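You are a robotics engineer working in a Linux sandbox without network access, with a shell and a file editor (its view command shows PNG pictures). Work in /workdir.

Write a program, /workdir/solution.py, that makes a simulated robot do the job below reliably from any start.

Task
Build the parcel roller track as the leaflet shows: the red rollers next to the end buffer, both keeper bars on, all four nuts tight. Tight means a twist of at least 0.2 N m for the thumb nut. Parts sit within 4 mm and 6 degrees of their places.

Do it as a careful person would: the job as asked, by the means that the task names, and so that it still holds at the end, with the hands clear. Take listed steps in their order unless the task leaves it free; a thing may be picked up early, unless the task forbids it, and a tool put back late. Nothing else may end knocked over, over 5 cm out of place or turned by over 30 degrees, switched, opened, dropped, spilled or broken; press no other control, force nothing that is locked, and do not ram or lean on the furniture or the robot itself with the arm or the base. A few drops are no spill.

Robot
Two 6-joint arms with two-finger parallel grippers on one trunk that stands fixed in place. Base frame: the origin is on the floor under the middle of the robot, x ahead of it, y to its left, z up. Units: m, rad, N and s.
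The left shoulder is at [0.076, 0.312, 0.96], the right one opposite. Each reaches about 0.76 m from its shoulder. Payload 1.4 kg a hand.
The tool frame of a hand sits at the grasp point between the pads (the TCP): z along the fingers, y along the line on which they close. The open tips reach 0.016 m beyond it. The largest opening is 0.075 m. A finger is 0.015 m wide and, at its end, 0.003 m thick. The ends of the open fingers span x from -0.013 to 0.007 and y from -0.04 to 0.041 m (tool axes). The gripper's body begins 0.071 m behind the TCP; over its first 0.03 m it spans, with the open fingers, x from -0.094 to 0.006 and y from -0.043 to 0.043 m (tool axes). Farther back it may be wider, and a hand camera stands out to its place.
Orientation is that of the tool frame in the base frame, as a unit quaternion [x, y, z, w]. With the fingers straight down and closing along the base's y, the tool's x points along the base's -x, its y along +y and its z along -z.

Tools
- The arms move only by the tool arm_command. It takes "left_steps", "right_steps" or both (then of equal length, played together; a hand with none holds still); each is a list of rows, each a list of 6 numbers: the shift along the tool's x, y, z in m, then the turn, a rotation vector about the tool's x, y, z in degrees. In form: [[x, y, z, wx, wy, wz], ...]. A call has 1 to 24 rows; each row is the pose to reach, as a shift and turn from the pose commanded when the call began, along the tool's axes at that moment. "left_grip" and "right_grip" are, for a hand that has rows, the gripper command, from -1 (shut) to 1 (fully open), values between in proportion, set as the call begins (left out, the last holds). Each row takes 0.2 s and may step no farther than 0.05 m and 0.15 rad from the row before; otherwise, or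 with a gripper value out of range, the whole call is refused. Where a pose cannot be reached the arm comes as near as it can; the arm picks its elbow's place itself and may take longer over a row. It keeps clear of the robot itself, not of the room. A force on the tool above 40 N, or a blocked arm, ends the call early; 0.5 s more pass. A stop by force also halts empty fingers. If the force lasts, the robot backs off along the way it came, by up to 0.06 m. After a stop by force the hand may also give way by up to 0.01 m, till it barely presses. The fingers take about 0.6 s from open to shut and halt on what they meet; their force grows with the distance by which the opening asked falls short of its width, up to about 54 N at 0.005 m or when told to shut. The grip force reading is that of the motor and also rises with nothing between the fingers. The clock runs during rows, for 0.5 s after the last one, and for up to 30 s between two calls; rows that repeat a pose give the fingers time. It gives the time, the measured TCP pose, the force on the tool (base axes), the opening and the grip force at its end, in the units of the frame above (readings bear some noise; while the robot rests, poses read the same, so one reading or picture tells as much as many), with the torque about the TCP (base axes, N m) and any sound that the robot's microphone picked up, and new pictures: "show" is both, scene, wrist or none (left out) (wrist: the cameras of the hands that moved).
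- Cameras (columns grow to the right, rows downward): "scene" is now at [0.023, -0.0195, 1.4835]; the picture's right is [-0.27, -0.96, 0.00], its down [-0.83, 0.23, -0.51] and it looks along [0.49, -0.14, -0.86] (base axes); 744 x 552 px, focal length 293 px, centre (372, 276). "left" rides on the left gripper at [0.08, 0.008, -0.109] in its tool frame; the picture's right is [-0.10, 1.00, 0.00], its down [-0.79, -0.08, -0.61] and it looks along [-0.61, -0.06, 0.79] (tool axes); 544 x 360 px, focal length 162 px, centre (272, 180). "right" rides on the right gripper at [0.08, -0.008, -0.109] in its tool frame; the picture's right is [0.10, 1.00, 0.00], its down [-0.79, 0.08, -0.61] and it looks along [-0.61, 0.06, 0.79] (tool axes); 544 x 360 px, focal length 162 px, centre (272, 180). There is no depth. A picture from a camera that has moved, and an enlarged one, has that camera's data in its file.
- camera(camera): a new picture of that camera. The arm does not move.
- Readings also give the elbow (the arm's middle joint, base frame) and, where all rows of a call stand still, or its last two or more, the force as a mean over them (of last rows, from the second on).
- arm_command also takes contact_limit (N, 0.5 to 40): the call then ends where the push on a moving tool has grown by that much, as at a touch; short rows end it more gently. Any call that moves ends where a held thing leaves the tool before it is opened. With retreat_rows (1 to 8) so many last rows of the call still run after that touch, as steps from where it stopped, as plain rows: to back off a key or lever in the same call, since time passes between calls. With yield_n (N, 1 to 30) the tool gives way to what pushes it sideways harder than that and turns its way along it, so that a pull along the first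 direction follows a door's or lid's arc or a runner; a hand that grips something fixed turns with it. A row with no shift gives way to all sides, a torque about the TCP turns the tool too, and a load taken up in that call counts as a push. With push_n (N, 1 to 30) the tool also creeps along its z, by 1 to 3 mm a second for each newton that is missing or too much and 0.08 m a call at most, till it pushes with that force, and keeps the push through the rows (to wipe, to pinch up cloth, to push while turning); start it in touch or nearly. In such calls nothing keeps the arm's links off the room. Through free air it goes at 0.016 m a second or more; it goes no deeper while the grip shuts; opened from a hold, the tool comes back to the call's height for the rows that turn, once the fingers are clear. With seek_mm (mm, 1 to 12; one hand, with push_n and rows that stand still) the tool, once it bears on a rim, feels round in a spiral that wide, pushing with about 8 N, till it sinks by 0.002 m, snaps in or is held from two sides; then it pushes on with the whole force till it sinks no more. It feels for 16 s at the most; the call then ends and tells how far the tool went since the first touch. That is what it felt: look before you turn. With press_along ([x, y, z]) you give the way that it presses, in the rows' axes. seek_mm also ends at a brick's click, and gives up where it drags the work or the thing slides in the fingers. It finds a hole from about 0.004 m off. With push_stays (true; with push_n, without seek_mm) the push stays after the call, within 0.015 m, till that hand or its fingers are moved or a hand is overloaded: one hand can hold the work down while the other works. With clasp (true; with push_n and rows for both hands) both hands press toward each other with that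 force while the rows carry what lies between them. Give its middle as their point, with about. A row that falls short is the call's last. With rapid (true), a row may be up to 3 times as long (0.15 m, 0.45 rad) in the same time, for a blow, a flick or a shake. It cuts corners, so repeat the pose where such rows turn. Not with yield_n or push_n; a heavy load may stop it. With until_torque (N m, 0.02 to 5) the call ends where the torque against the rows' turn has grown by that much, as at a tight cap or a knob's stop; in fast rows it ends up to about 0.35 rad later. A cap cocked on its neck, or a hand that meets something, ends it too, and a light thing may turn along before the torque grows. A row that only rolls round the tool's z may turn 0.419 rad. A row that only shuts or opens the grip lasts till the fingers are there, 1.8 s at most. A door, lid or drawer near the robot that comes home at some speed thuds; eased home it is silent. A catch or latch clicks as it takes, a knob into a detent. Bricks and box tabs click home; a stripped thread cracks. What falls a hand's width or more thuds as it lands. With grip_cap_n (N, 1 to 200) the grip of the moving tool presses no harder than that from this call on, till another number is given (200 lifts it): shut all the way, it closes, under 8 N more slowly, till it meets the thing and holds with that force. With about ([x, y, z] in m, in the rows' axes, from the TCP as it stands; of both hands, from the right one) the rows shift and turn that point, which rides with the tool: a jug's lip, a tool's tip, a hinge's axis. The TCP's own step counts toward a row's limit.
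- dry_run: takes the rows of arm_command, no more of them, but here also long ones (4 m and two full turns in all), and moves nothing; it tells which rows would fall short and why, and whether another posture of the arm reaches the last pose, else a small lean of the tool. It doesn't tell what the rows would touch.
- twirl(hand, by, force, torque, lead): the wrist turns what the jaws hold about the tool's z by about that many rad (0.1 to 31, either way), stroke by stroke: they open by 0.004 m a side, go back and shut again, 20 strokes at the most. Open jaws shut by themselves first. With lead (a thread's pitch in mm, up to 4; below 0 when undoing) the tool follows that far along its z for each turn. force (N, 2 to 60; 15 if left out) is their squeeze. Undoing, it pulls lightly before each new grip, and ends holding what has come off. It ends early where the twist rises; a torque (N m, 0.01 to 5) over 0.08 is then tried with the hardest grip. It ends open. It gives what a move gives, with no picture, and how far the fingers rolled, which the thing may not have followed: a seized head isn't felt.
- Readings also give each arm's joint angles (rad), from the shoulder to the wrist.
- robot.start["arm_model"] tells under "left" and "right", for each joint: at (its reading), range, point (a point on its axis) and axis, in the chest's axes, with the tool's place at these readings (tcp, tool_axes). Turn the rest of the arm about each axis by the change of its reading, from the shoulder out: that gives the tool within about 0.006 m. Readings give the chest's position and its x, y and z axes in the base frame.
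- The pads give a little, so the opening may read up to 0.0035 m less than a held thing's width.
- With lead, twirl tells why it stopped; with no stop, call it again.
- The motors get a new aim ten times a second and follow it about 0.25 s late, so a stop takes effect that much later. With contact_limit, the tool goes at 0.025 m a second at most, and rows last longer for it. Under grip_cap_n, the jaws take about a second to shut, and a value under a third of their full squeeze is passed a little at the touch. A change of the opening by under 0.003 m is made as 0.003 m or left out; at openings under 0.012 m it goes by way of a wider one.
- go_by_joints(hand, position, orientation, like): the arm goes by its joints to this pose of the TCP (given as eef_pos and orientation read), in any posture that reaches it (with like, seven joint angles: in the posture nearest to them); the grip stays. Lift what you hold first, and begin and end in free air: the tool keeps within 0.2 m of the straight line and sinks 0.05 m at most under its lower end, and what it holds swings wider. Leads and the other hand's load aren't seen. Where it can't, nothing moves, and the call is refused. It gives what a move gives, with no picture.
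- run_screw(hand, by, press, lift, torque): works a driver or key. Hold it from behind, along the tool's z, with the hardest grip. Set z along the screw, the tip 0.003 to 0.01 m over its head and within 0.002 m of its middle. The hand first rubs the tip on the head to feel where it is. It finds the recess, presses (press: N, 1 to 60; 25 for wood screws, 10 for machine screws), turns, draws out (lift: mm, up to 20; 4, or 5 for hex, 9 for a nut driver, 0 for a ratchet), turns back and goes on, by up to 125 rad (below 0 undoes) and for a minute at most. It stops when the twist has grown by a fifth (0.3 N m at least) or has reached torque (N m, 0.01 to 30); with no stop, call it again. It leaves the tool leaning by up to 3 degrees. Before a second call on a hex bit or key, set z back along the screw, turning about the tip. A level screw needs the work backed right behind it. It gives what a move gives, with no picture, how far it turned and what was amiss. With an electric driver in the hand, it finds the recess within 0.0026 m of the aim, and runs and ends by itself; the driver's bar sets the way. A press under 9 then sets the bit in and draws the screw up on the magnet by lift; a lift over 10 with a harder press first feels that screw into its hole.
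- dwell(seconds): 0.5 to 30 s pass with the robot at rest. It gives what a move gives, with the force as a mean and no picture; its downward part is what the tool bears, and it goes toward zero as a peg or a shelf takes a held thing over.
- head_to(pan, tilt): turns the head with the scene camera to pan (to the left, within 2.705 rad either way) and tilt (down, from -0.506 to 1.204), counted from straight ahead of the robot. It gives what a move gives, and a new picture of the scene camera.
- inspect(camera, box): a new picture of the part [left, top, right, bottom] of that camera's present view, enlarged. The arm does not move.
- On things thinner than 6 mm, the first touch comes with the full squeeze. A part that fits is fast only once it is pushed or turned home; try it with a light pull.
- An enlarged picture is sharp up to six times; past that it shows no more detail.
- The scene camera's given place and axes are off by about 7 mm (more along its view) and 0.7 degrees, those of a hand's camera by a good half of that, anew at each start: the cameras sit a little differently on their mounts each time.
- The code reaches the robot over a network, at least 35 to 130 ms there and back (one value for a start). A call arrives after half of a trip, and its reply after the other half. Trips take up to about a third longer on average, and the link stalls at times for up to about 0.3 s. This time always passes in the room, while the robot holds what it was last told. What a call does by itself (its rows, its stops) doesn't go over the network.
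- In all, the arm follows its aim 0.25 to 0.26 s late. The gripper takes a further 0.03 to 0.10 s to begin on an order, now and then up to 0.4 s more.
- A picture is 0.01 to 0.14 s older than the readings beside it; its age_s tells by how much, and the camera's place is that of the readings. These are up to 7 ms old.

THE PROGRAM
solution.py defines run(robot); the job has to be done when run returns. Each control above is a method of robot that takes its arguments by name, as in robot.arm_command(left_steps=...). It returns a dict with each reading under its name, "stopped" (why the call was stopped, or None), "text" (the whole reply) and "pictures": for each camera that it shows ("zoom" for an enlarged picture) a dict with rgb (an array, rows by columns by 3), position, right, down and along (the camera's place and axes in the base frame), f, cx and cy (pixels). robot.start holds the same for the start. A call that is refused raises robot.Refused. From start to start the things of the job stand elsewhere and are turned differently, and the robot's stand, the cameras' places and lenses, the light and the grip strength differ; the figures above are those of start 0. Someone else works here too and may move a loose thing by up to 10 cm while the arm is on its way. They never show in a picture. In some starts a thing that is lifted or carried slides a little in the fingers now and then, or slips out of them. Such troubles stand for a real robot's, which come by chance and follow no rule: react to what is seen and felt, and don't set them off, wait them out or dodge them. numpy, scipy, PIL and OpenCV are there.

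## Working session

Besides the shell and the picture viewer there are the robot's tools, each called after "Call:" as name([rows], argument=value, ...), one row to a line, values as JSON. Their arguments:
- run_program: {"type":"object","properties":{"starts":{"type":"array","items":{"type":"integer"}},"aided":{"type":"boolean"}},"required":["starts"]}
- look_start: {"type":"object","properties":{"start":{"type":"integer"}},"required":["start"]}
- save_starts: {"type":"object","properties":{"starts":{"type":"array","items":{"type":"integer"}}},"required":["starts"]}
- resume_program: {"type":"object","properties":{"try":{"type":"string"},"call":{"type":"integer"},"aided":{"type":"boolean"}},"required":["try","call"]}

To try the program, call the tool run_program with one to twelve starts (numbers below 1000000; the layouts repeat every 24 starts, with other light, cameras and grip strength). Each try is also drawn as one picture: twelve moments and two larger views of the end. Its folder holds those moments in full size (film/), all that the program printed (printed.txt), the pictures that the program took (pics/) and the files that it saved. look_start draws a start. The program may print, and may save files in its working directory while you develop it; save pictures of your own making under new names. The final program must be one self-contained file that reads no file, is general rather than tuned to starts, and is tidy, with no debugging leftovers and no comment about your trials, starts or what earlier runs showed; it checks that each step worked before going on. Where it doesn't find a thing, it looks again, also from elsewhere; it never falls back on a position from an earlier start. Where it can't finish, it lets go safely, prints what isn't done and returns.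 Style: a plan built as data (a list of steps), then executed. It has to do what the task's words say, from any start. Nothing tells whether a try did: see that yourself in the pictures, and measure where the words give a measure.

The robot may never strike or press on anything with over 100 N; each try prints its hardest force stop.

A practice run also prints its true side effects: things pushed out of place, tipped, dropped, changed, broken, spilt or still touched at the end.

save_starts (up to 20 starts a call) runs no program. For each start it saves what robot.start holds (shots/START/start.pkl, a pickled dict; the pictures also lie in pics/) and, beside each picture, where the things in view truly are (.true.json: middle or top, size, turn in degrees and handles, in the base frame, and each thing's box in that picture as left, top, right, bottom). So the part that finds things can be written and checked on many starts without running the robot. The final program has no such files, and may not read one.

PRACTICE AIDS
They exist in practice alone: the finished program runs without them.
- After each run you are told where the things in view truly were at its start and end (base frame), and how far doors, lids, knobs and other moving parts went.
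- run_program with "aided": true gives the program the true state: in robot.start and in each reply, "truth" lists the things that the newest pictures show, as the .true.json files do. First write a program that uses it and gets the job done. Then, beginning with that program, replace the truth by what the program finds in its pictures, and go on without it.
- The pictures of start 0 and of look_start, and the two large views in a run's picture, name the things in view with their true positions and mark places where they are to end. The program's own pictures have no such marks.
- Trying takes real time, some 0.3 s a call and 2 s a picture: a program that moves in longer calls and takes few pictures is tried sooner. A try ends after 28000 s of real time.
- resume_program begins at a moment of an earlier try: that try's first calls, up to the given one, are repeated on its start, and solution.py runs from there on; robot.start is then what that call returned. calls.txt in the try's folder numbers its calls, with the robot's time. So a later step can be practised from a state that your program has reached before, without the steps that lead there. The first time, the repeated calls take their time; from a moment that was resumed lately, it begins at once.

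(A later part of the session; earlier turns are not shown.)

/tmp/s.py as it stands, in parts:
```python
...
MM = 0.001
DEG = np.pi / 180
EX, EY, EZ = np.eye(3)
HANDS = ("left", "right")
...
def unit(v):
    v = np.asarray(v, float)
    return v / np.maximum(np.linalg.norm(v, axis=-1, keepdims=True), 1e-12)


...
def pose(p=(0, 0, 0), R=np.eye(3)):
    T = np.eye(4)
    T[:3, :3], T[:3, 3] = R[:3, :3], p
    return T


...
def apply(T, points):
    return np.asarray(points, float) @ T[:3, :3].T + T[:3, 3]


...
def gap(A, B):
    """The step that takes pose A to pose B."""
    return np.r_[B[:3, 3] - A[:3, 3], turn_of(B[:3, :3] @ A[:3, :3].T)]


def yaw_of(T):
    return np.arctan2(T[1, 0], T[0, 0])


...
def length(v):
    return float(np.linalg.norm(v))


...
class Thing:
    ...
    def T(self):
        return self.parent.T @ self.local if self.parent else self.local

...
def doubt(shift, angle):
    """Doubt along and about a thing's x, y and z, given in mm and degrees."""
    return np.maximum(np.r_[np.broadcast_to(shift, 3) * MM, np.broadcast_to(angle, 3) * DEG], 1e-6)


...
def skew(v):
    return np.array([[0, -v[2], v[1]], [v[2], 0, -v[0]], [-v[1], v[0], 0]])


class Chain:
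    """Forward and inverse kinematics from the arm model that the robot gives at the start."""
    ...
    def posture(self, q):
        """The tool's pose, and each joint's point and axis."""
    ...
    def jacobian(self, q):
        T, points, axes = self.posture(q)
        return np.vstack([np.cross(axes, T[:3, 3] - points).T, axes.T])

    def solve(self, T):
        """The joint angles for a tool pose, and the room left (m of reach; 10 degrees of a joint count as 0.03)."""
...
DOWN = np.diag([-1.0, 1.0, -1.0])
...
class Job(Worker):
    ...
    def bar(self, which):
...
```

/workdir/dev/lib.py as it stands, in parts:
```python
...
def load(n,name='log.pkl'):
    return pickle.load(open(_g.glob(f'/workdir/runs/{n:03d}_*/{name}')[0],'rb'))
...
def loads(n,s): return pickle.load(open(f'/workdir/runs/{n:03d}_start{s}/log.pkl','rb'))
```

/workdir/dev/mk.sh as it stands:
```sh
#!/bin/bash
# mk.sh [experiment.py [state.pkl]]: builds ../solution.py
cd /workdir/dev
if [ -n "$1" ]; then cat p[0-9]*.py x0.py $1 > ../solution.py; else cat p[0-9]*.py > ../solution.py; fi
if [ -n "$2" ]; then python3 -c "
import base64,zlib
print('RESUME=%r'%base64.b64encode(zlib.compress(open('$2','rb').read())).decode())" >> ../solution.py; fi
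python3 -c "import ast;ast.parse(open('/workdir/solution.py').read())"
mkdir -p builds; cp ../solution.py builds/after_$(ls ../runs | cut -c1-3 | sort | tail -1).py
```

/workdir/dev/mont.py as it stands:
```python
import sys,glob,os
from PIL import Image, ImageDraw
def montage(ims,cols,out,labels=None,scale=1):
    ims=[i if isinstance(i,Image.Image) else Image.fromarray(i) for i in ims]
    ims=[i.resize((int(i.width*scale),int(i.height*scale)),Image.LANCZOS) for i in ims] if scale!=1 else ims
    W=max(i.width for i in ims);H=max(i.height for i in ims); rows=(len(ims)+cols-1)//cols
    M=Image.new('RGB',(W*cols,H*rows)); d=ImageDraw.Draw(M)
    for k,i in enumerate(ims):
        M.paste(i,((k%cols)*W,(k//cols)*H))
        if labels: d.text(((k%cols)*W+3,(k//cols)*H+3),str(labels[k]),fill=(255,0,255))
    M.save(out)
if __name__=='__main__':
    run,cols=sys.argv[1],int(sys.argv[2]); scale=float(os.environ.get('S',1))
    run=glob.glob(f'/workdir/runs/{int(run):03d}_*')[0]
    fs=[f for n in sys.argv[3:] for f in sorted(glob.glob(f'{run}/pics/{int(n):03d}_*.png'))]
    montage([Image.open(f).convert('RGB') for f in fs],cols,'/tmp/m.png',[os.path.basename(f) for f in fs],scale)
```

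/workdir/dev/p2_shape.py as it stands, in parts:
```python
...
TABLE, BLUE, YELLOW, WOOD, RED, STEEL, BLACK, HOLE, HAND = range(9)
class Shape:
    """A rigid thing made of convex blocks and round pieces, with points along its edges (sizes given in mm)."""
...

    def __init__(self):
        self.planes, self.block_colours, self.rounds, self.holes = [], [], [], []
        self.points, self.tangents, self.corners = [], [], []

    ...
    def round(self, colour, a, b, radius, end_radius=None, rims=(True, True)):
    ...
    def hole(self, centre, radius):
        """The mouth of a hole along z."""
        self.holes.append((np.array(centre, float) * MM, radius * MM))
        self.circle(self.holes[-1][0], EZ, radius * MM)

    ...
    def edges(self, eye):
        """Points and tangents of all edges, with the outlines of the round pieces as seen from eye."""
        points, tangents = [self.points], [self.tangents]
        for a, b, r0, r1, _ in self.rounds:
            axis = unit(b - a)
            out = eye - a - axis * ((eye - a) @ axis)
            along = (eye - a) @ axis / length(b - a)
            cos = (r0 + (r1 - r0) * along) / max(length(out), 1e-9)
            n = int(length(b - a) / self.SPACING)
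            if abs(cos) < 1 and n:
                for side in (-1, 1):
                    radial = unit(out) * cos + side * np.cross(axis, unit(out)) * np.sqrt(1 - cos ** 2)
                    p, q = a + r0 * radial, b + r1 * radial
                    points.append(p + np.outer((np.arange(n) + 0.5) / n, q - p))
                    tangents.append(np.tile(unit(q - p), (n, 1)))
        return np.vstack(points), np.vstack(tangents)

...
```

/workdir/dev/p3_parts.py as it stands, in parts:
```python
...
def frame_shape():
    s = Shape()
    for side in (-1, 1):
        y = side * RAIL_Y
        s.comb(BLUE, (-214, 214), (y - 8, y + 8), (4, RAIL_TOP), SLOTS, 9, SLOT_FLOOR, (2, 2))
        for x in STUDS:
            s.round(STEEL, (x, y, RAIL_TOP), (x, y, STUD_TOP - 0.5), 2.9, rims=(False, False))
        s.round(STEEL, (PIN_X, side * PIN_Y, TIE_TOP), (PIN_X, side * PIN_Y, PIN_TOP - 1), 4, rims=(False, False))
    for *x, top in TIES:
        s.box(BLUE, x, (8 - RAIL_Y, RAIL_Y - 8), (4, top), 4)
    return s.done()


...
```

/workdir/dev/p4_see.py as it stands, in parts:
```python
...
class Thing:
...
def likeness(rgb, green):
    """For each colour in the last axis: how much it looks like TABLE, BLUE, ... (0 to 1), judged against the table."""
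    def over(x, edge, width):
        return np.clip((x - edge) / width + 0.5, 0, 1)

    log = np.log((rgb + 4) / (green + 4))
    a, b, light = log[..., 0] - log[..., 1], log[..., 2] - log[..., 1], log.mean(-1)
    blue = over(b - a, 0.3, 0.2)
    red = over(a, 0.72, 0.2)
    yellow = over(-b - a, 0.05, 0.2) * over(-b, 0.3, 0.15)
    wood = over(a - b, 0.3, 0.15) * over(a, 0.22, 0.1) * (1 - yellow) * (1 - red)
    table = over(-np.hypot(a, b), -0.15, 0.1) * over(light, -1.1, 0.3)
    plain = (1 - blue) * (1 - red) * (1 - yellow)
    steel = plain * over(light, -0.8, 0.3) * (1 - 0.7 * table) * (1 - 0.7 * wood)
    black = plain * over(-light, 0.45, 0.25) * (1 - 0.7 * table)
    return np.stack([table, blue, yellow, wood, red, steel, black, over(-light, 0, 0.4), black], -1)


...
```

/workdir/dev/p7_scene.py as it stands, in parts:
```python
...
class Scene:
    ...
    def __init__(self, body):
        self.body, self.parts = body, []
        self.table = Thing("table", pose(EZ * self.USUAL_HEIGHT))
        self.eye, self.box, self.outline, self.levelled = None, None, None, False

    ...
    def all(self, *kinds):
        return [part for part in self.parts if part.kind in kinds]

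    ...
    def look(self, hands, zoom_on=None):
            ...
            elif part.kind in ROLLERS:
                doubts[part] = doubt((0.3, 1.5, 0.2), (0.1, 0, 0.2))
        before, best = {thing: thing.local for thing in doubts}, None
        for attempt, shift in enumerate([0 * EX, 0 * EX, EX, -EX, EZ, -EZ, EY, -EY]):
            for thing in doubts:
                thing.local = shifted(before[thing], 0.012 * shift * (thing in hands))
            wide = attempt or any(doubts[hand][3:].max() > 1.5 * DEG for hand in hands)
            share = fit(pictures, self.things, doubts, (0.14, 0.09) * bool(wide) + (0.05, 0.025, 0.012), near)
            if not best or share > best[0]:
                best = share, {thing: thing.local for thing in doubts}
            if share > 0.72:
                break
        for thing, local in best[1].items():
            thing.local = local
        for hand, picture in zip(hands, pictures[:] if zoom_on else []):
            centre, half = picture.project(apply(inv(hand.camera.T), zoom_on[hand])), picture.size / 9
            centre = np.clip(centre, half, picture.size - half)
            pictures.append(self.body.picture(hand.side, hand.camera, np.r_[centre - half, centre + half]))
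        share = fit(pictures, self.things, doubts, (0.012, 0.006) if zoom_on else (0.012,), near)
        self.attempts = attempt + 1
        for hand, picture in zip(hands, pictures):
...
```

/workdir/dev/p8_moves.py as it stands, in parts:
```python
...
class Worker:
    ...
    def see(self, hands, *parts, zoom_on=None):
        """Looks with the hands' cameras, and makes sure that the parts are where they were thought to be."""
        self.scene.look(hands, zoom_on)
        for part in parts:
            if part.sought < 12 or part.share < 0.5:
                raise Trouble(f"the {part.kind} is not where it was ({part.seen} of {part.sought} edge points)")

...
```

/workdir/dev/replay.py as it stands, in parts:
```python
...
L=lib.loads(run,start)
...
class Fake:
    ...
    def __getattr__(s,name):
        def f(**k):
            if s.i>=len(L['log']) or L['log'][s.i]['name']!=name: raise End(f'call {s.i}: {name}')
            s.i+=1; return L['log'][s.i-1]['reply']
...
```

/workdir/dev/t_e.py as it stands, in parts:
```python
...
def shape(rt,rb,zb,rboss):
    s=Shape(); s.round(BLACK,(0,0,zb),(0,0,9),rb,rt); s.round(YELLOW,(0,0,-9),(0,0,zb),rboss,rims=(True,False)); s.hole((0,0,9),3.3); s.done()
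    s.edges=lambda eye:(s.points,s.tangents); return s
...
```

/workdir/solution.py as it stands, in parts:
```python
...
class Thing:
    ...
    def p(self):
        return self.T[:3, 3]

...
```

```bash
cd /workdir/dev && sed -i 's/^for par in .*/for par in [(13,13,-4,9),(13.1,13.2,-3.7,9.2),(13.1,13.3,-3.5,9.3),(13.2,13.3,-3.6,9.4)]:/' t_e.py && python3 t_e.py
```

```text
(13, 13, -4, 9)
   0 -89.1 366.4 11.8  topN  1.10(26) topS  1.49(21) topF  0.19(27) bot  0.03(38) boss  0.00( 0) hole -0.53(24)
   1 -88.7 365.6 10.5  topN -0.30(27) topS  0.64(22) topF -0.02(27) bot  0.13(32) boss  0.00( 0) hole -0.48(24)
   3 -88.6 364.7  9.9  topN  1.99(27) topS  0.50(21) topF -0.02(27) bot  0.20(32) boss -0.09( 2) hole -0.51(24)
   4 -87.9 364.3  9.6  topN -0.09(27) topS  0.15(21) topF -0.04(27) bot  0.00(36) boss  1.35(13) hole -0.11(24)
   6 -87.3 364.8  9.4  topN -0.10(27) topS  0.45(21) topF -0.04(27) bot  0.12(37) boss  1.24( 7) hole  0.25(24)
   7 -87.4 364.5  9.5  topN -0.02(27) topS  0.09(21) topF -0.04(16) bot -0.24(37) boss  0.87(20) hole  0.22(23)
   8 -87.4 363.9  9.4  topN -0.05(27) topS  0.08(15) topF -0.01(16) bot -0.18(36) boss  1.11(24) hole  0.31(23)
(13.1, 13.2, -3.7, 9.2)
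   0 -88.7 366.2 11.2  topN  1.08(26) topS  1.03(23) topF  0.16(27) bot -0.03(38) boss  0.00( 0) hole -0.61(24)
   1 -88.2 365.6 10.0  topN  0.20(27) topS  0.31(22) topF -0.01(27) bot -0.00(30) boss  0.00( 0) hole -0.40(24)
   3 -88.1 364.6  9.5  topN  1.62(27) topS  0.46(23) topF  0.02(27) bot  0.07(35) boss  0.03( 4) hole -0.40(24)
   4 -88.1 364.2  9.6  topN -0.80(27) topS -0.07(23) topF -0.01(27) bot  0.06(37) boss  0.34(14) hole -0.08(24)
   6 -87.3 364.8  9.3  topN -0.58(27) topS  0.22(23) topF  0.00(27) bot  0.08(37) boss  0.34( 9) hole -0.87(24)
   7 -87.6 364.5  9.5  topN -0.44(28) topS -0.20(20) topF -0.12(16) bot  0.23(39) boss  0.04(21) hole  0.11(23)
   8 -87.8 363.9  9.5  topN -0.49(28) topS -0.29(13) topF -0.13(17) bot  0.15(39) boss  0.07(24) hole  0.03(23)
(13.1, 13.3, -3.5, 9.3)
   0 -88.5 366.2 11.0  topN  0.89(26) topS  1.08(22) topF  0.17(27) bot -0.08(39) boss  0.00( 0) hole -0.63(24)
   1 -88.4 365.6 10.1  topN  0.05(27) topS  0.22(22) topF  0.01(27) bot -0.02(29) boss  0.00( 0) hole -0.40(24)
   3 -88.1 364.6  9.5  topN  1.63(27) topS  0.25(23) topF  0.03(27) bot  0.05(36) boss -0.15( 5) hole -0.40(24)
   4 -88.2 364.3  9.6  topN -0.88(27) topS -0.11(23) topF  0.01(27) bot  0.20(38) boss -0.18(13) hole -0.09(24)
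   6 -87.6 364.8  9.5  topN  0.89(27) topS  0.35(23) topF -0.00(27) bot  0.16(38) boss -0.34(11) hole -0.81(24)
   7 -87.7 364.5  9.5  topN -0.52(28) topS -0.19(18) topF -0.10(16) bot  0.63(39) boss -0.36(20) hole -0.01(23)
   8 -87.8 363.9  9.5  topN -0.50(28) topS -0.27(13) topF -0.12(17) bot  0.69(39) boss -0.14(23) hole  0.14(23)
(13.2, 13.3, -3.6, 9.4)
   0 -88.3 366.1 10.6  topN  0.82(26) topS  0.67(23) topF  0.08(27) bot -0.17(39) boss  0.00( 0) hole -0.49(24)
   1 -88.5 365.6 10.1  topN -0.90(27) topS  0.20(22) topF  0.11(27) bot -0.63(29) boss  0.00( 0) hole -0.47(24)
   3 -87.7 364.6  9.1  topN  1.31(27) topS  0.84(23) topF  0.02(27) bot  0.11(36) boss -0.33( 5) hole -0.33(24)
   4 -87.6 364.2  9.3  topN -1.16(27) topS -0.08(23) topF  0.03(27) bot  0.19(38) boss -0.14(15) hole -0.41(24)
   6 -87.0 364.7  9.1  topN  0.72(27) topS  0.31(23) topF  0.03(27) bot  0.16(38) boss -0.46( 6) hole -0.67(24)
   7 -87.0 364.4  9.3  topN -0.73(28) topS -0.20(20) topF -0.06(16) bot  0.59(39) boss -0.20(22) hole -0.34(23)
   8 -87.3 363.9  9.3  topN -0.71(28) topS -0.39(13) topF -0.11(17) bot  0.52(39) boss -0.13(27) hole -0.06(23)
```

```bash
cd /workdir/dev && V=1 MAG=1.3 python3 replay.py 19 0 11 12 13 | grep look | tail -3
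```

```text
   look 11 call 37 look [' -1.2   6.0   1.5   0.1   0.1  -0.4'] 0.7425595238095238 1
   look 12 call 40 look ['  0.9   0.6   0.0   0.0  -0.1   0.2'] 0.8221872541306058 2
   look 13 call 43 look [' -0.9 -11.0  -1.4   0.4   0.2  -0.1'] 0.5983263598326359 8
```

View /tmp/m.png

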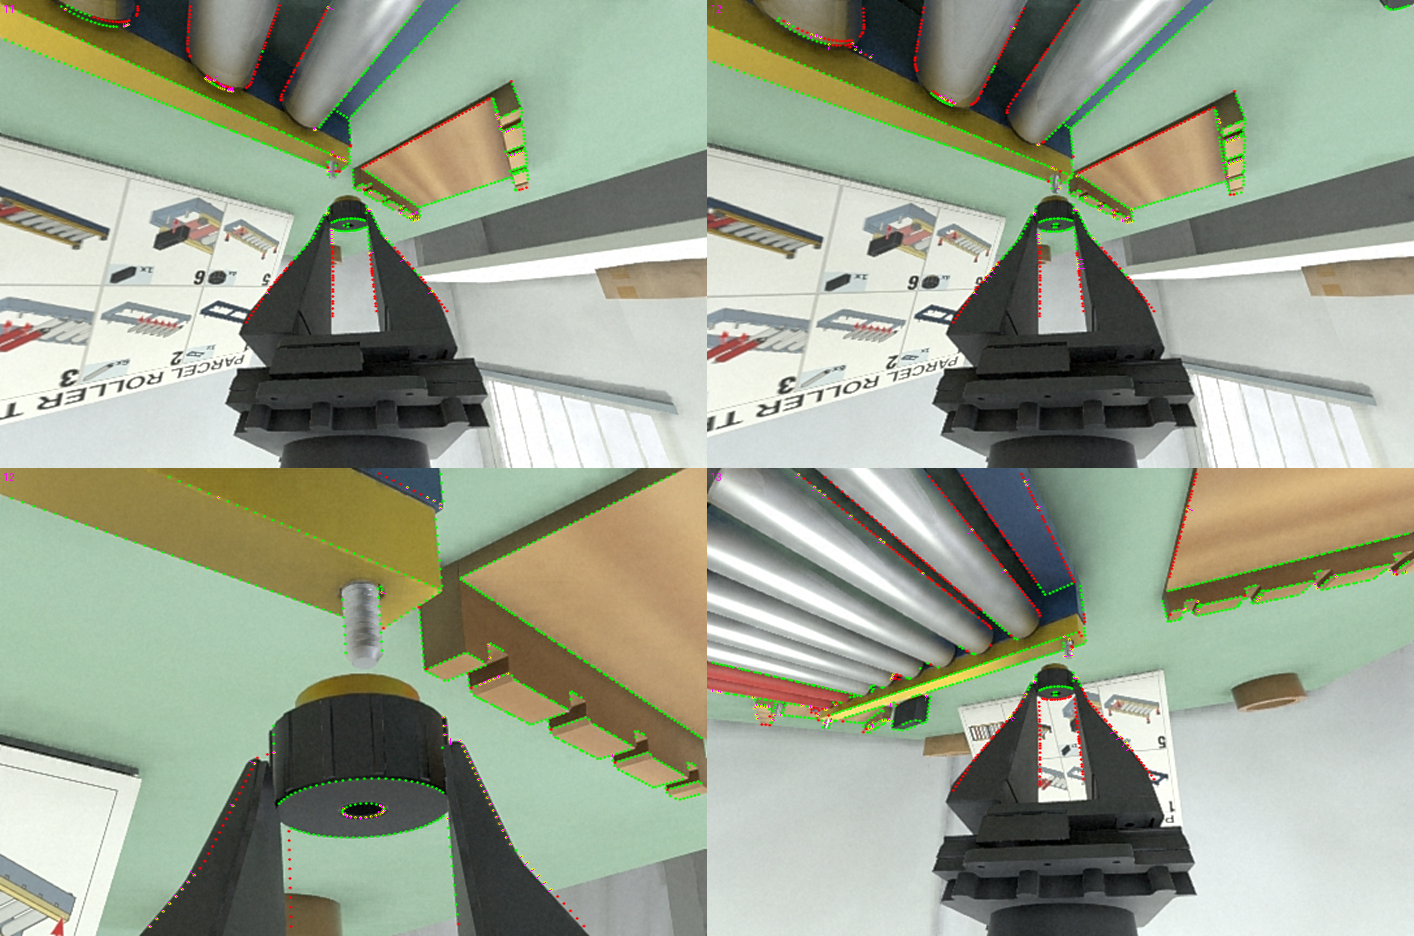

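```bash
cd /workdir/dev && python3 - <<'EOF'
import re
def sub(f,a,b,n=1):
    s=open(f).read(); assert s.count(a)>=1,(f,a); open(f,'w').write(s.replace(a,b) if n==0 else s.replace(a,b,n))
sub('p2_shape.py',"""    def __init__(self):
        self.planes, self.block_colours, self.rounds, self.holes = [], [], [], []
""","""    def __init__(self, ribbed=False):
        self.ribbed = ribbed        # its round pieces have no clean outline
        self.planes, self.block_colours, self.rounds, self.holes = [], [], [], []
""")
sub('p2_shape.py',"""        for a, b, r0, r1, _ in self.rounds:
            axis = unit(b - a)
            out = eye""","""        for a, b, r0, r1, _ in () if self.ribbed else self.rounds:
            axis = unit(b - a)
            out = eye""")
sub('p3_parts.py',"""    s = Shape()
    s.round(BLACK, (0, 0, -6), (0, 0, 9), 13.3, rims=(False, True))
    s.hole((0, 0, 9), 3.2)""","""    s = Shape(ribbed=True)
    s.round(BLACK, (0, 0, -3.9), (0, 0, 9), 13.1)
    s.round(YELLOW, (0, 0, -9), (0, 0, -3.9), 9.2, rims=(True, False))
    s.hole((0, 0, 9), 3.3)""")
sub('p4_see.py',"""    table = over(-np.hypot(a, b), -0.15, 0.1) * over(light, -1.1, 0.3)
""","""    greenish = over(-np.hypot(a, b), -0.15, 0.1)
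    table = greenish * over(light, -1.1, 0.3)
""")
sub('p4_see.py',"""    return np.stack([table, blue,""","""    return np.stack([(table + greenish) / 2, blue,""")
sub('p7_scene.py',"""            if not best or share > best[0]:
                best = share, {thing: thing.local for thing in doubts}
            if share > 0.72:
                break
""","""            agreed = best and all(length(hand.p - best[1][hand][:3, 3]) < 2 * MM for hand in hands)
            if not best or share > best[0]:
                best = share, {thing: thing.local for thing in doubts}
            if share > (0.5 if agreed else 0.72):
                break
""")
sub('p8_moves.py',"""            if part.sought < 12 or part.share < 0.5:
""","""            witnesses = [part] + [bar for bar in self.scene.all("bar") if bar.parent is part and bar.sought > 50]
            if not any(witness.sought >= 12 and witness.share >= 0.5 for witness in witnesses):
""")
EOF
./mk.sh e12.py ../runs/016_start0/state_end.pkl && NEW=1 V=1 MAG=1.3 python3 replay.py 19 0 10 12 13
```

```text
   look 1 call 3 find_all [] None 1
[] [('frame', 'table'), ('steel', 'frame'), ('steel', 'frame'), ('red', 'frame'), ('steel', 'frame'), ('steel', 'frame'), ('steel', 'frame'), ('red', 'frame'), ('steel', 'frame'), ('bar', 'frame'), ('bar', 'frame'), ('nut', 'frame'), ('rack', 'table'), ('rack', 'table'), ('buffer', 'table'), ('nut', 'table'), ('nut', 'table'), ('nut', 'table')]
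   look 2 call 6 look ['  5.9   7.3  -1.0  -0.3   0.0   0.8'] 0.8459069020866774 2
hover10 nut-frame -87.0 365.2   9.0 in hand  13.0  -9.3  45.4 161 201 [0.402, 0.253, 0.749]
   look 3 call 9 look ['  0.7   0.5  -0.5  -0.1   0.1   0.1'] 0.8031914893617021 1
grasp nut-frame -87.0 364.8   9.0 in hand   0.8   0.9  13.8 170 197 [0.402, 0.253, 0.749]
   look 4 call 12 look [' -0.4   0.2   0.3   0.1  -0.1  -0.2'] 0.8149532710280374 1
shut nut-frame -87.7 364.5   9.6 in hand   0.7   0.3  12.9 148 164 [0.402, 0.253, 0.749]
   look 5 call 17 look ['  0.8  -0.2   1.6  -0.1   0.2  -0.0'] 0.8243021346469622 1
hover25 nut-frame -88.1 364.5   9.6 in hand  17.7  -0.2  45.2 170 198 [0.402, 0.253, 0.749]
end call 18: arm_command
```

View /tmp/m.png

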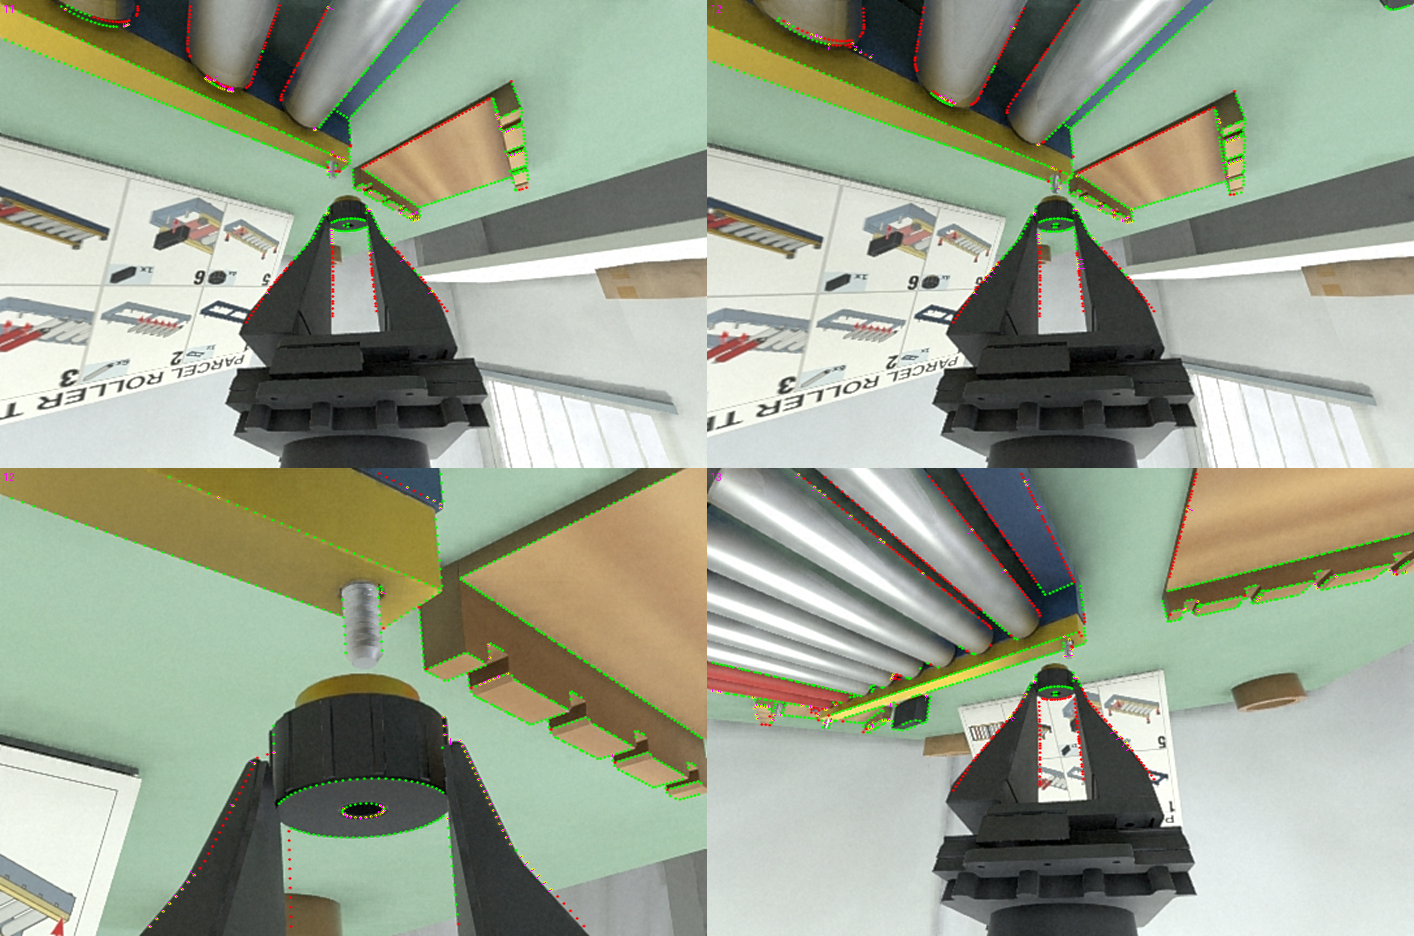

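```bash
cd /workdir/dev && python3 - <<'EOF'
s=open('replay.py').read()
s=s.replace("""            if s.i>=len(L['log']) or""","""            if os.environ.get('NEW') and s.i<len(L['log']):
                if name=='arm_command' and L['log'][s.i]['name'] in('camera','inspect'): return L['log'][s.i-1]['reply']
                while name in('camera','inspect') and s.i<len(L['log'])-1 and L['log'][s.i]['name']=='arm_command': s.i+=1
            if s.i>=len(L['log']) or""")
open('replay.py','w').write(s)
EOF
NEW=1 V=1 MAG=1.3 python3 replay.py 19 0 10 12 13 | tail -14
```

```text
grasp nut-frame -88.1 364.4   9.6 in hand   3.0  -0.4  14.3 198 212 [0.402, 0.253, 0.749]
   look 7 call 23 look [' -0.2  -0.4   0.3   0.3   0.0  -0.0'] 0.7701149425287356 2
shut nut-frame -88.2 365.1  10.0 in hand   3.6   0.2  13.9 178 190 [0.402, 0.253, 0.749]
   look 8 call 28 look ['  0.0   0.6   1.2  -0.2   0.1   0.1'] 0.7751824817518248 1
hover35 nut-frame -88.5 365.5  10.0 in hand  22.0  -2.5  41.6 180 209 [0.402, 0.253, 0.749]
   look 9 call 31 look ['  0.5   0.0   0.4  -0.2  -0.0  -0.0'] 0.7705426356589147 1
grasp nut-frame -88.3 365.4  10.0 in hand   5.8   1.3  14.6 190 215 [0.402, 0.253, 0.749]
   look 10 call 34 look [' -0.1   0.2  -0.4   0.1  -0.1  -0.0'] 0.8079658605974396 1
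shut nut-frame -88.1 365.1   9.6 in hand   5.4   0.2  15.1 180 193 [0.402, 0.252, 0.749]
   look 11 call 37 look [' -0.8   5.4   1.1   0.2  -0.0  -0.1'] 0.7583697234352256 1
   look 12 call 40 look ['  0.6   0.2   0.2   0.0   0.0   0.1'] 0.8375748502994012 1
over nut-frame  73.2 200.0  90.4 in hand   5.2   0.2  15.4 197 208 [0.561, 0.086, 0.83]
   look 13 call 43 look [' -0.6 -10.9  -1.1   0.3   0.3  -0.0'] 0.7363387978142076 8
end done
```

View /tmp/m.png

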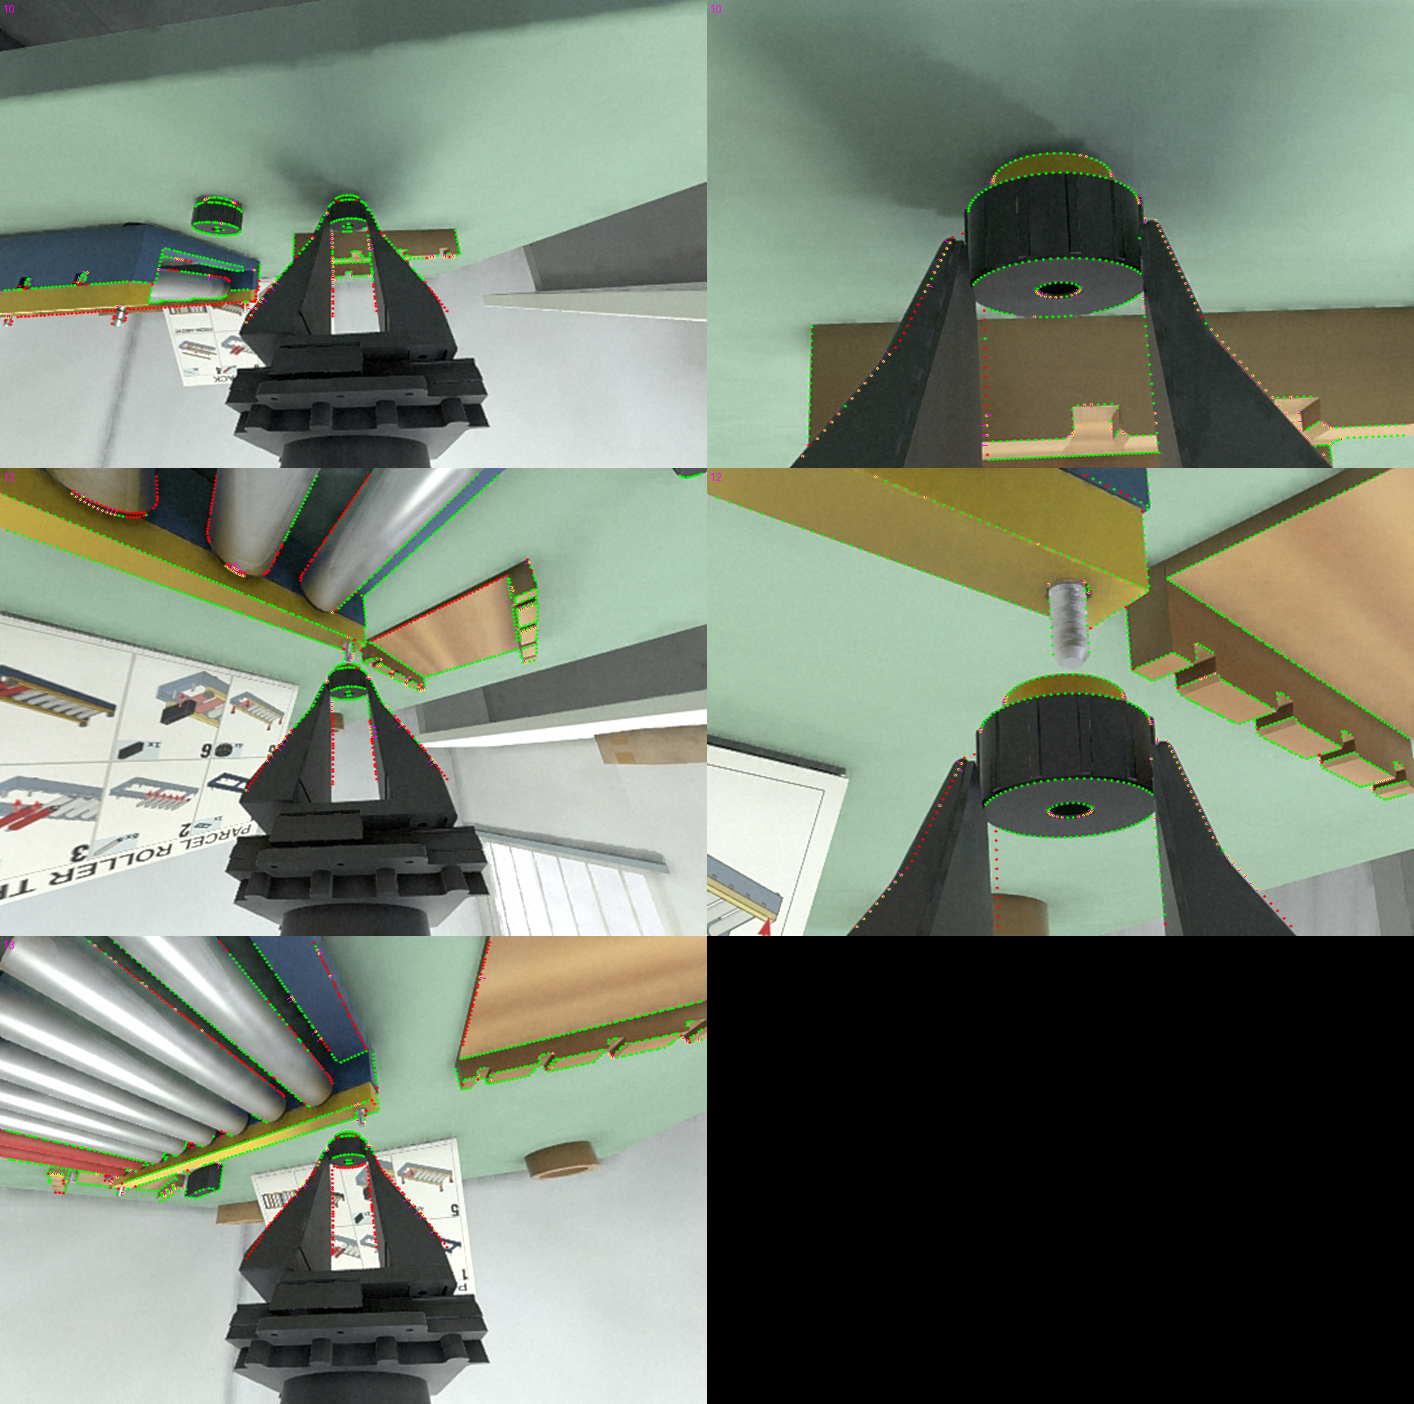

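```bash
cd /workdir/dev && cat > t_f.py <<'EOF'
"""collects (joint history, read, fitted pose) of all looks in the given runs"""
import sys,pickle,os,io,contextlib
from lib import *
def collect(run,start):
    L=loads(run,start)
    class End(BaseException): pass
    class Fake:
        class Refused(Exception): pass
        start=L['start']; i=0
        def __getattr__(s,name):
            def f(**k):
                if s.i>=len(L['log']): raise End()
                s.i+=1; return L['log'][s.i-1]['reply']
            return f
    G={}; exec(compile(open(f'/workdir/runs/{run:03d}_start{start}/solution.py').read(),'solution','exec'),G)
    G['Logged'].save=lambda s:None; G['mark']=lambda *a:None
    out=[]; old=G['Scene'].look; fake=Fake()
    def new(s,hands,*a,**k):
        before={h:h.T for h in hands}
        r=old(s,hands,*a,**k)
        for h in hands: out.append(dict(run=run,call=fake.i,side=h.side,read=h.read,T=h.T,before=before[h],share=r,cov=h.cov,held=[p.kind for p in s.parts if h in getattr(p,'grips',{}) or p.parent is h],force=h.force,
            hist=np.array([l['reply'][h.side+'_joint angles'] for l in L['log'][:fake.i] if h.side+'_joint angles' in l['reply']])))
        return r
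    G['Scene'].look=new
    os.chdir('/tmp')
    with contextlib.redirect_stdout(io.StringIO()):
        try: G['run'](fake)
        except BaseException as e: pass
    return out
if __name__=='__main__':
    from multiprocessing import Pool
    jobs=[(9,0),(9,2),(12,0),(16,0),(17,0),(19,0),(14,0)]
    with Pool(2) as p: res=p.starmap(collect,jobs,chunksize=1)
    print([len(r) for r in res]); pickle.dump(dict(zip(jobs,res)),open('/workdir/dev/looks_all.pkl','wb'))
EOF
time OMP_NUM_THREADS=1 python3 t_f.py
```

```text
[36, 32, 20, 7, 10, 12, 6]
real	1m13.405s
user	2m13.616s
sys	0m1.603s
```

```bash
cd /workdir/dev && cat > t_g.py <<'EOF'
from lib import *
D=pickle.load(open('looks_all.pkl','rb'))
U=np.r_[[1000]*3,[180/np.pi]*3]
def play(hist,b):
    """state of a backlash element of half width b, -1..1"""
    s=np.zeros(hist.shape[1])
    for d in np.diff(hist,axis=0): s=np.clip(s+d/b,-1,1)
    return s
for st,keys in ((0,[(9,0),(12,0),(16,0),(17,0),(19,0),(14,0)]),(2,[(9,2)])):
  start=loads(9,st)['start']
  for side in HANDS:
    ch=Chain(start,side); looks=[l for k in keys for l in D[k] if l['side']==side and l['share']>0.55 and 'bar' not in l['held']]
    def design(l,mode,b):
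        q=ch.solve(l['read'])[0]; J=ch.jacobian(q); T,pts,axes=ch.posture(q)
        foot=np.eye(6); foot[:3,3:]=-skew(l['read'][:3,3]-ch.base)
        cols=[J,foot]; pri=[np.full(6,2*DEG),doubt(12,0.8)]
        if 'b' in mode: cols.append(J*play(l['hist'][:,ch.joints],b)); pri.append(np.full(6,1*DEG))
        if 'g' in mode:
            # gravity torque of hand mass near the wrist end
            com=apply(T,[-0.02,0,-0.13]); tq=np.array([np.cross(com-p,-EZ)@a for p,a in zip(pts,axes)])
            cols.append(J*tq/np.array([1,.4,.3,.1,.1,.03])); pri.append(np.full(6,1*DEG))
        if 's' in mode:
            cols.append(J*q); pri.append(np.full(6,1*DEG))
        return np.hstack(cols),np.concatenate(pri)
    for mode,b in (('',1),('g',1),('s',1),('b',0.002),('b',0.005),('b',0.01),('bg',0.005),('bgs',0.005)):
        A=[design(l,mode,b) for l in looks]; pri=A[0][1]; W=1/np.r_[[1.5e-3]*3,[.4*DEG]*3]
        M=np.vstack([a[0]*W[:,None] for a in A]); y=np.concatenate([gap(l['read'],l['T'])*W for l in looks])
        N=M.T@M+np.diag(1/pri**2); x=np.linalg.solve(N,M.T@y)
        r=(y-M@x).reshape(-1,6)/W
        print(st,side,len(looks),'%-4s'%mode,b,'rms',np.round(np.sqrt((r**2).mean(0))*U,2),np.round(x[12:]/DEG,2))
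EOF
python3 t_g.py
```

```text
0 left 44      1 rms [2.44 4.   1.83 0.25 0.16 0.27] []
0 left 44 g    1 rms [2.31 3.99 1.84 0.26 0.21 0.26] [ 0.    0.45 -0.24 -0.53  0.74  0.13]
0 left 44 s    1 rms [1.9  2.98 1.59 0.49 0.32 0.41] [-0.79 -0.24  0.34  0.63  1.16 -0.18]
0 left 44 b    0.002 rms [2.27 3.76 1.75 0.27 0.19 0.22] [-0.23 -0.05 -0.04  0.06 -0.09 -0.09]
0 left 44 b    0.005 rms [2.31 3.84 1.77 0.26 0.2  0.23] [-0.19 -0.05 -0.04  0.08 -0.05 -0.08]
0 left 44 b    0.01 rms [2.19 3.51 1.74 0.25 0.2  0.24] [-0.36 -0.05 -0.02  0.1  -0.12 -0.17]
0 left 44 bg   0.005 rms [2.19 3.82 1.8  0.27 0.23 0.22] [-0.2  -0.05 -0.04  0.06 -0.06 -0.08  0.    0.35 -0.46 -0.44  0.53  0.13]
0 left 44 bgs  0.005 rms [1.82 2.79 1.46 0.47 0.32 0.38] [-0.2  -0.04 -0.04  0.07 -0.16 -0.04  0.    1.41 -0.33  0.05 -0.26  0.14 -0.91 -0.52  0.74  0.65  1.12 -0.2 ]
0 right 39      1 rms [2.6  2.26 0.93 0.42 0.51 0.19] []
0 right 39 g    1 rms [1.68 1.54 0.97 0.24 0.3  0.16] [ 0.    0.03  1.29  1.72 -3.17  0.17]
0 right 39 s    1 rms [1.47 1.52 0.84 0.23 0.26 0.17] [-0.35 -0.92 -1.28 -1.54 -2.06  0.03]Traceback (most recent call last):
  File "/workdir/dev/t_g.py", line 26, in <module>
    A=[design(l,mode,b) for l in looks]; pri=A[0][1]; W=1/np.r_[[1.5e-3]*3,[.4*DEG]*3]
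       ~~~~~~^^^^^^^^^^
  File "/workdir/dev/t_g.py", line 17, in design
    if 'b' in mode: cols.append(J*play(l['hist'][:,ch.joints],b)); pri.append(np.full(6,1*DEG))
                                       ~~~~~~~~~^^^^^^^^^^^^^
IndexError: too many indices for array: array is 1-dimensional, but 2 were indexed
```

```bash
cd /workdir/dev && python3 - <<'EOF'
s=open('t_g.py').read()
s=s.replace("and 'bar' not in l['held']]","and 'bar' not in l['held'] and len(l['hist'])>1]")
s=s.replace("        if 's' in mode:","""        if 't' in mode:
            cols.append(np.kron(np.eye(2),T[:3,:3])); pri.append(doubt(6,1))
        if 's' in mode:""")
s=s.replace("(('',1),('g',1),('s',1),('b',0.002),('b',0.005),('b',0.01),('bg',0.005),('bgs',0.005))","(('',1),('g',1),('t',1),('gt',1),('bgt',0.01),('gts',1))")
s=s.replace("np.round(x[12:]/DEG,2))","np.round(x[12:]/DEG,2))\n        if mode=='gt' and st==0 and side=='left':\n            for l,rr in zip(looks,r): print('      ',l['run'],l['call'],np.round(l['T'][:3,3],3),'yaw %4.0f'%(yaw_of(l['T']@pose(R=DOWN))/DEG),np.round(rr*U,1),l['held'])")
open('t_g.py','w').write(s)
EOF
python3 t_g.py
```

```text
0 left 43      1 rms [2.32 3.95 1.85 0.25 0.16 0.27] []
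0 left 43 g    1 rms [2.2  3.94 1.87 0.26 0.21 0.26] [ 0.    0.5  -0.29 -0.48  0.46  0.12]
0 left 43 t    1 rms [1.   1.91 1.52 0.14 0.14 0.25] [-0.31  0.03  0.31  0.03  0.27  0.39]
0 left 43 gt   1 rms [1.03 1.88 1.47 0.13 0.14 0.25] [ 0.    0.36  0.11  0.39 -0.59  0.09 -0.28  0.04  0.36  0.06  0.27  0.37]
       9 25 [0.581 0.238 0.85 ] yaw  -12 [ 1.5  2.3  1.2 -0.1 -0.3  0.1] []
       9 27 [0.566 0.237 0.806] yaw  -10 [ 0.8  0.2 -0.6  0.  -0.3 -0.2] []
       9 32 [0.539 0.021 0.805] yaw   -1 [-1.4  2.6 -2.8  0.1  0.1  0. ] ['red']
       9 41 [0.539 0.012 0.821] yaw   -0 [-0.9  2.3 -2.7 -0.1 -0.1  0.1] []
       9 92 [0.579 0.328 0.859] yaw   -9 [ 1.4  3.4 -0.   0.2 -0.3  0.2] []
       9 94 [0.582 0.326 0.805] yaw   -9 [ 0.8  2.2 -1.3  0.2 -0.1  0.2] []
       9 100 [ 0.539 -0.024  0.807] yaw   -2 [-0.4  4.3 -2.4  0.1  0.1 -0.1] ['steel']
       9 106 [ 0.547 -0.036  0.819] yaw    0 [-0.3  1.6 -3.1 -0.1 -0.  -0.3] []
       9 108 [0.568 0.277 0.851] yaw   -9 [ 0.4 -1.2 -2.1  0.3 -0.2  0.1] []
       9 110 [0.571 0.278 0.809] yaw   -9 [ 1.4 -2.2  0.2  0.1 -0.1  0. ] []
       9 117 [0.537 0.018 0.803] yaw   -1 [-0.7  2.3 -2.9  0.   0.2 -0.3] ['steel']
       9 127 [0.543 0.008 0.817] yaw   -1 [-0.4 -2.7 -1.  -0.  -0.  -0.4] []
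       9 129 [0.552 0.19  0.851] yaw   -9 [-0.1 -2.2 -0.6 -0.2 -0.  -0.2] []
       9 131 [0.557 0.188 0.809] yaw   -9 [ 0.7 -2.6 -0.1 -0.2  0.1 -0.1] []
       9 136 [0.544 0.054 0.811] yaw   -0 [ 2.8 -4.2  0.5 -0.   0.1 -0.3] ['steel']
       9 141 [0.546 0.053 0.815] yaw   -0 [ 2.6 -3.9 -0.8  0.   0.1 -0.1] []
       12 25 [0.467 0.092 0.799] yaw  -90 [ 0.1  0.1 -0.7 -0.1 -0.  -0.2] []
       12 28 [0.471 0.092 0.839] yaw  -90 [ 0.8  1.5  1.3 -0.1 -0.1  0.1] []
       12 48 [0.411 0.089 0.835] yaw  -90 [ 0.3  0.  -0.2  0.   0.  -0.2] []
       12 51 [0.371 0.104 0.795] yaw  -93 [ 1.2  0.3  0.4 -0.1 -0.  -0.2] []
       12 68 [0.569 0.091 0.833] yaw  -90 [-1.3  0.2 -1.5 -0.  -0.2 -0.3] []
       17 4 [0.409 0.262 0.8  ] yaw    1 [-2.5  2.   2.5  0.2  0.2  0.1] []
       17 10 [0.563 0.085 0.855] yaw   45 [-0.1 -1.6  1.5 -0.2 -0.1 -0.1] ['nut']
       17 12 [0.567 0.081 0.844] yaw   45 [ 0.3  2.8  0.4 -0.1 -0.1 -0.1] ['nut']
       17 17 [0.566 0.079 0.85 ] yaw   45 [-0.8  0.3  1.   0.1 -0.2 -0.2] ['nut']
       17 21 [0.564 0.081 0.849] yaw   44 [-0.6 -0.2  1.2 -0.1 -0.1 -0.3] ['nut']
       17 26 [0.568 0.08  0.853] yaw   45 [ 0.1 -0.5  2.9 -0.2 -0.  -0.3] ['nut']
       17 31 [0.567 0.081 0.851] yaw   45 [ 0.6  0.1  2.5 -0.1  0.  -0.2] ['nut']
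       17 36 [0.566 0.081 0.848] yaw   44 [ 0.1  0.5  1.1 -0.   0.2 -0.2] ['nut']
       17 41 [0.571 0.078 0.857] yaw   45 [ 0.1  0.6  1.5  0.  -0.  -0.1] ['nut']
       17 46 [0.565 0.081 0.846] yaw   44 [-0.   0.1  0.6 -0.1  0.2 -0.2] ['nut']
       19 6 [0.413 0.26  0.796] yaw    1 [-1.4 -0.6  1.6  0.2  0.1  0.3] []
       19 9 [0.407 0.249 0.762] yaw   -1 [-0.6 -0.2 -0.  -0.1  0.1  0.4] []
       19 12 [0.407 0.249 0.762] yaw   -1 [-0.9 -0.1  0.3  0.   0.   0.2] ['nut']
       19 17 [0.405 0.25  0.797] yaw    0 [-0.2 -0.9 -0.2 -0.   0.   0.2] []
       19 20 [0.405 0.25  0.763] yaw    0 [-0.2 -0.5 -0.2 -0.3  0.1  0.3] []
       19 23 [0.405 0.25  0.763] yaw    0 [-0.3 -1.1 -0.2  0.   0.   0.3] ['nut']
       19 28 [0.402 0.252 0.796] yaw    0 [-0.1 -0.9 -0.  -0.1  0.   0.4] []
       19 31 [0.404 0.248 0.764] yaw    0 [ 0.4 -0.9 -0.5 -0.3 -0.1  0.6] []
       19 34 [0.404 0.248 0.764] yaw    0 [ 0.  -0.7 -0.6 -0.1 -0.   0.5] ['nut']
       19 37 [0.56  0.089 0.857] yaw   45 [-1.2 -0.   1.8 -0.   0.2  0.1] ['nut']
       19 40 [0.566 0.079 0.845] yaw   45 [-0.5  0.5  1.6 -0.   0.2  0.3] ['nut']
       19 43 [0.558 0.076 0.848] yaw  -20 [-1.6 -3.2  0.5  0.1  0.   0.1] ['nut']
0 left 43 bgt  0.01 rms [1.02 1.63 1.44 0.14 0.13 0.23] [-0.17 -0.02  0.03  0.09 -0.11 -0.04  0.    0.31 -0.    0.42 -0.62  0.1  -0.27  0.03  0.33  0.06  0.26  0.4 ]
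0 left 43 gts  1 rms [1.   1.9  1.26 0.13 0.14 0.25] [ 0.    1.28  0.47  0.24 -0.63  0.08 -0.27  0.04  0.39 -0.    0.26  0.38 -0.04 -0.08  0.55  0.2  -0.07 -0.04]
0 right 36      1 rms [2.63 2.3  0.94 0.42 0.51 0.19] []
0 right 36 g    1 rms [1.66 1.54 1.01 0.21 0.3  0.16] [ 0.    0.05  1.48  1.69 -3.16  0.22]
0 right 36 t    1 rms [1.56 1.68 1.02 0.18 0.18 0.15] [ 0.03 -0.07 -0.49  0.25  0.82 -0.68]
0 right 36 gt   1 rms [1.48 1.47 1.03 0.16 0.15 0.15] [ 0.    0.45  1.    0.33 -0.29  0.42  0.06 -0.07 -0.31  0.2   0.69 -0.68]
0 right 36 bgt  0.01 rms [1.37 1.35 0.93 0.16 0.16 0.17] [-0.11 -0.04 -0.05 -0.12  0.01 -0.05  0.    0.3   0.88  0.25 -0.16  0.54  0.06 -0.07 -0.3   0.21  0.73 -0.68]
0 right 36 gts  1 rms [1.34 1.38 0.89 0.15 0.14 0.17] [ 0.   -0.21  0.08  0.34 -0.09  0.59  0.09 -0.08 -0.26  0.23  0.75 -0.68 -0.27 -0.34 -0.73 -0.18  0.16 -0.05]
2 left 13      1 rms [0.84 1.21 0.45 0.09 0.07 0.19] []
2 left 13 g    1 rms [0.77 1.16 0.48 0.09 0.06 0.19] [0.   0.51 0.5  0.53 0.07 0.23]
2 left 13 t    1 rms [0.77 1.21 0.43 0.09 0.06 0.2 ] [-0.16  0.06 -0.19  0.1  -0.45 -0.4 ]
2 left 13 gt   1 rms [0.74 1.16 0.43 0.08 0.03 0.19] [ 0.    0.46  0.49  0.48 -0.08  0.21 -0.11  0.05 -0.15  0.14 -0.44 -0.4 ]
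2 left 13 bgt  0.01 rms [0.76 1.07 0.44 0.07 0.05 0.17] [-0.08  0.02 -0.03  0.03 -0.09 -0.07  0.    0.49  0.41  0.51 -0.12  0.15 -0.11  0.06 -0.1   0.21 -0.56 -0.38]
2 left 13 gts  1 rms [0.74 1.04 0.43 0.09 0.05 0.13] [ 0.    0.16  0.3   0.63  0.01  0.01 -0.02  0.   -0.25  0.14 -0.47 -0.38 -0.44 -0.02 -0.12  0.2  -0.36 -0.53]
2 right 19      1 rms [2.14 1.61 0.54 0.14 0.11 0.2 ] []
2 right 19 g    1 rms [1.93 1.63 0.47 0.14 0.13 0.2 ] [ 0.    0.44  0.56  1.11 -0.01 -0.33]
2 right 19 t    1 rms [1.56 1.68 0.75 0.16 0.1  0.2 ] [-0.31  0.32 -0.27  0.05  0.06  0.26]
2 right 19 gt   1 rms [1.5  1.67 0.59 0.15 0.09 0.2 ] [ 0.    0.58  0.6   0.65 -0.16 -0.29 -0.26  0.34 -0.2   0.02  0.    0.25]
2 right 19 bgt  0.01 rms [1.42 1.45 0.53 0.19 0.08 0.21] [-0.12 -0.02  0.02  0.08 -0.22 -0.07  0.    0.53  0.54  0.48  0.12 -0.18 -0.3   0.35 -0.29  0.06 -0.24  0.25]
2 right 19 gts  1 rms [1.46 1.68 0.59 0.14 0.1  0.17] [ 0.    0.2   0.57  0.34 -0.11 -0.08 -0.25  0.36 -0.16  0.01 -0.12  0.25  0.08  0.09 -0.42 -0.78 -0.55 -0.03]
```

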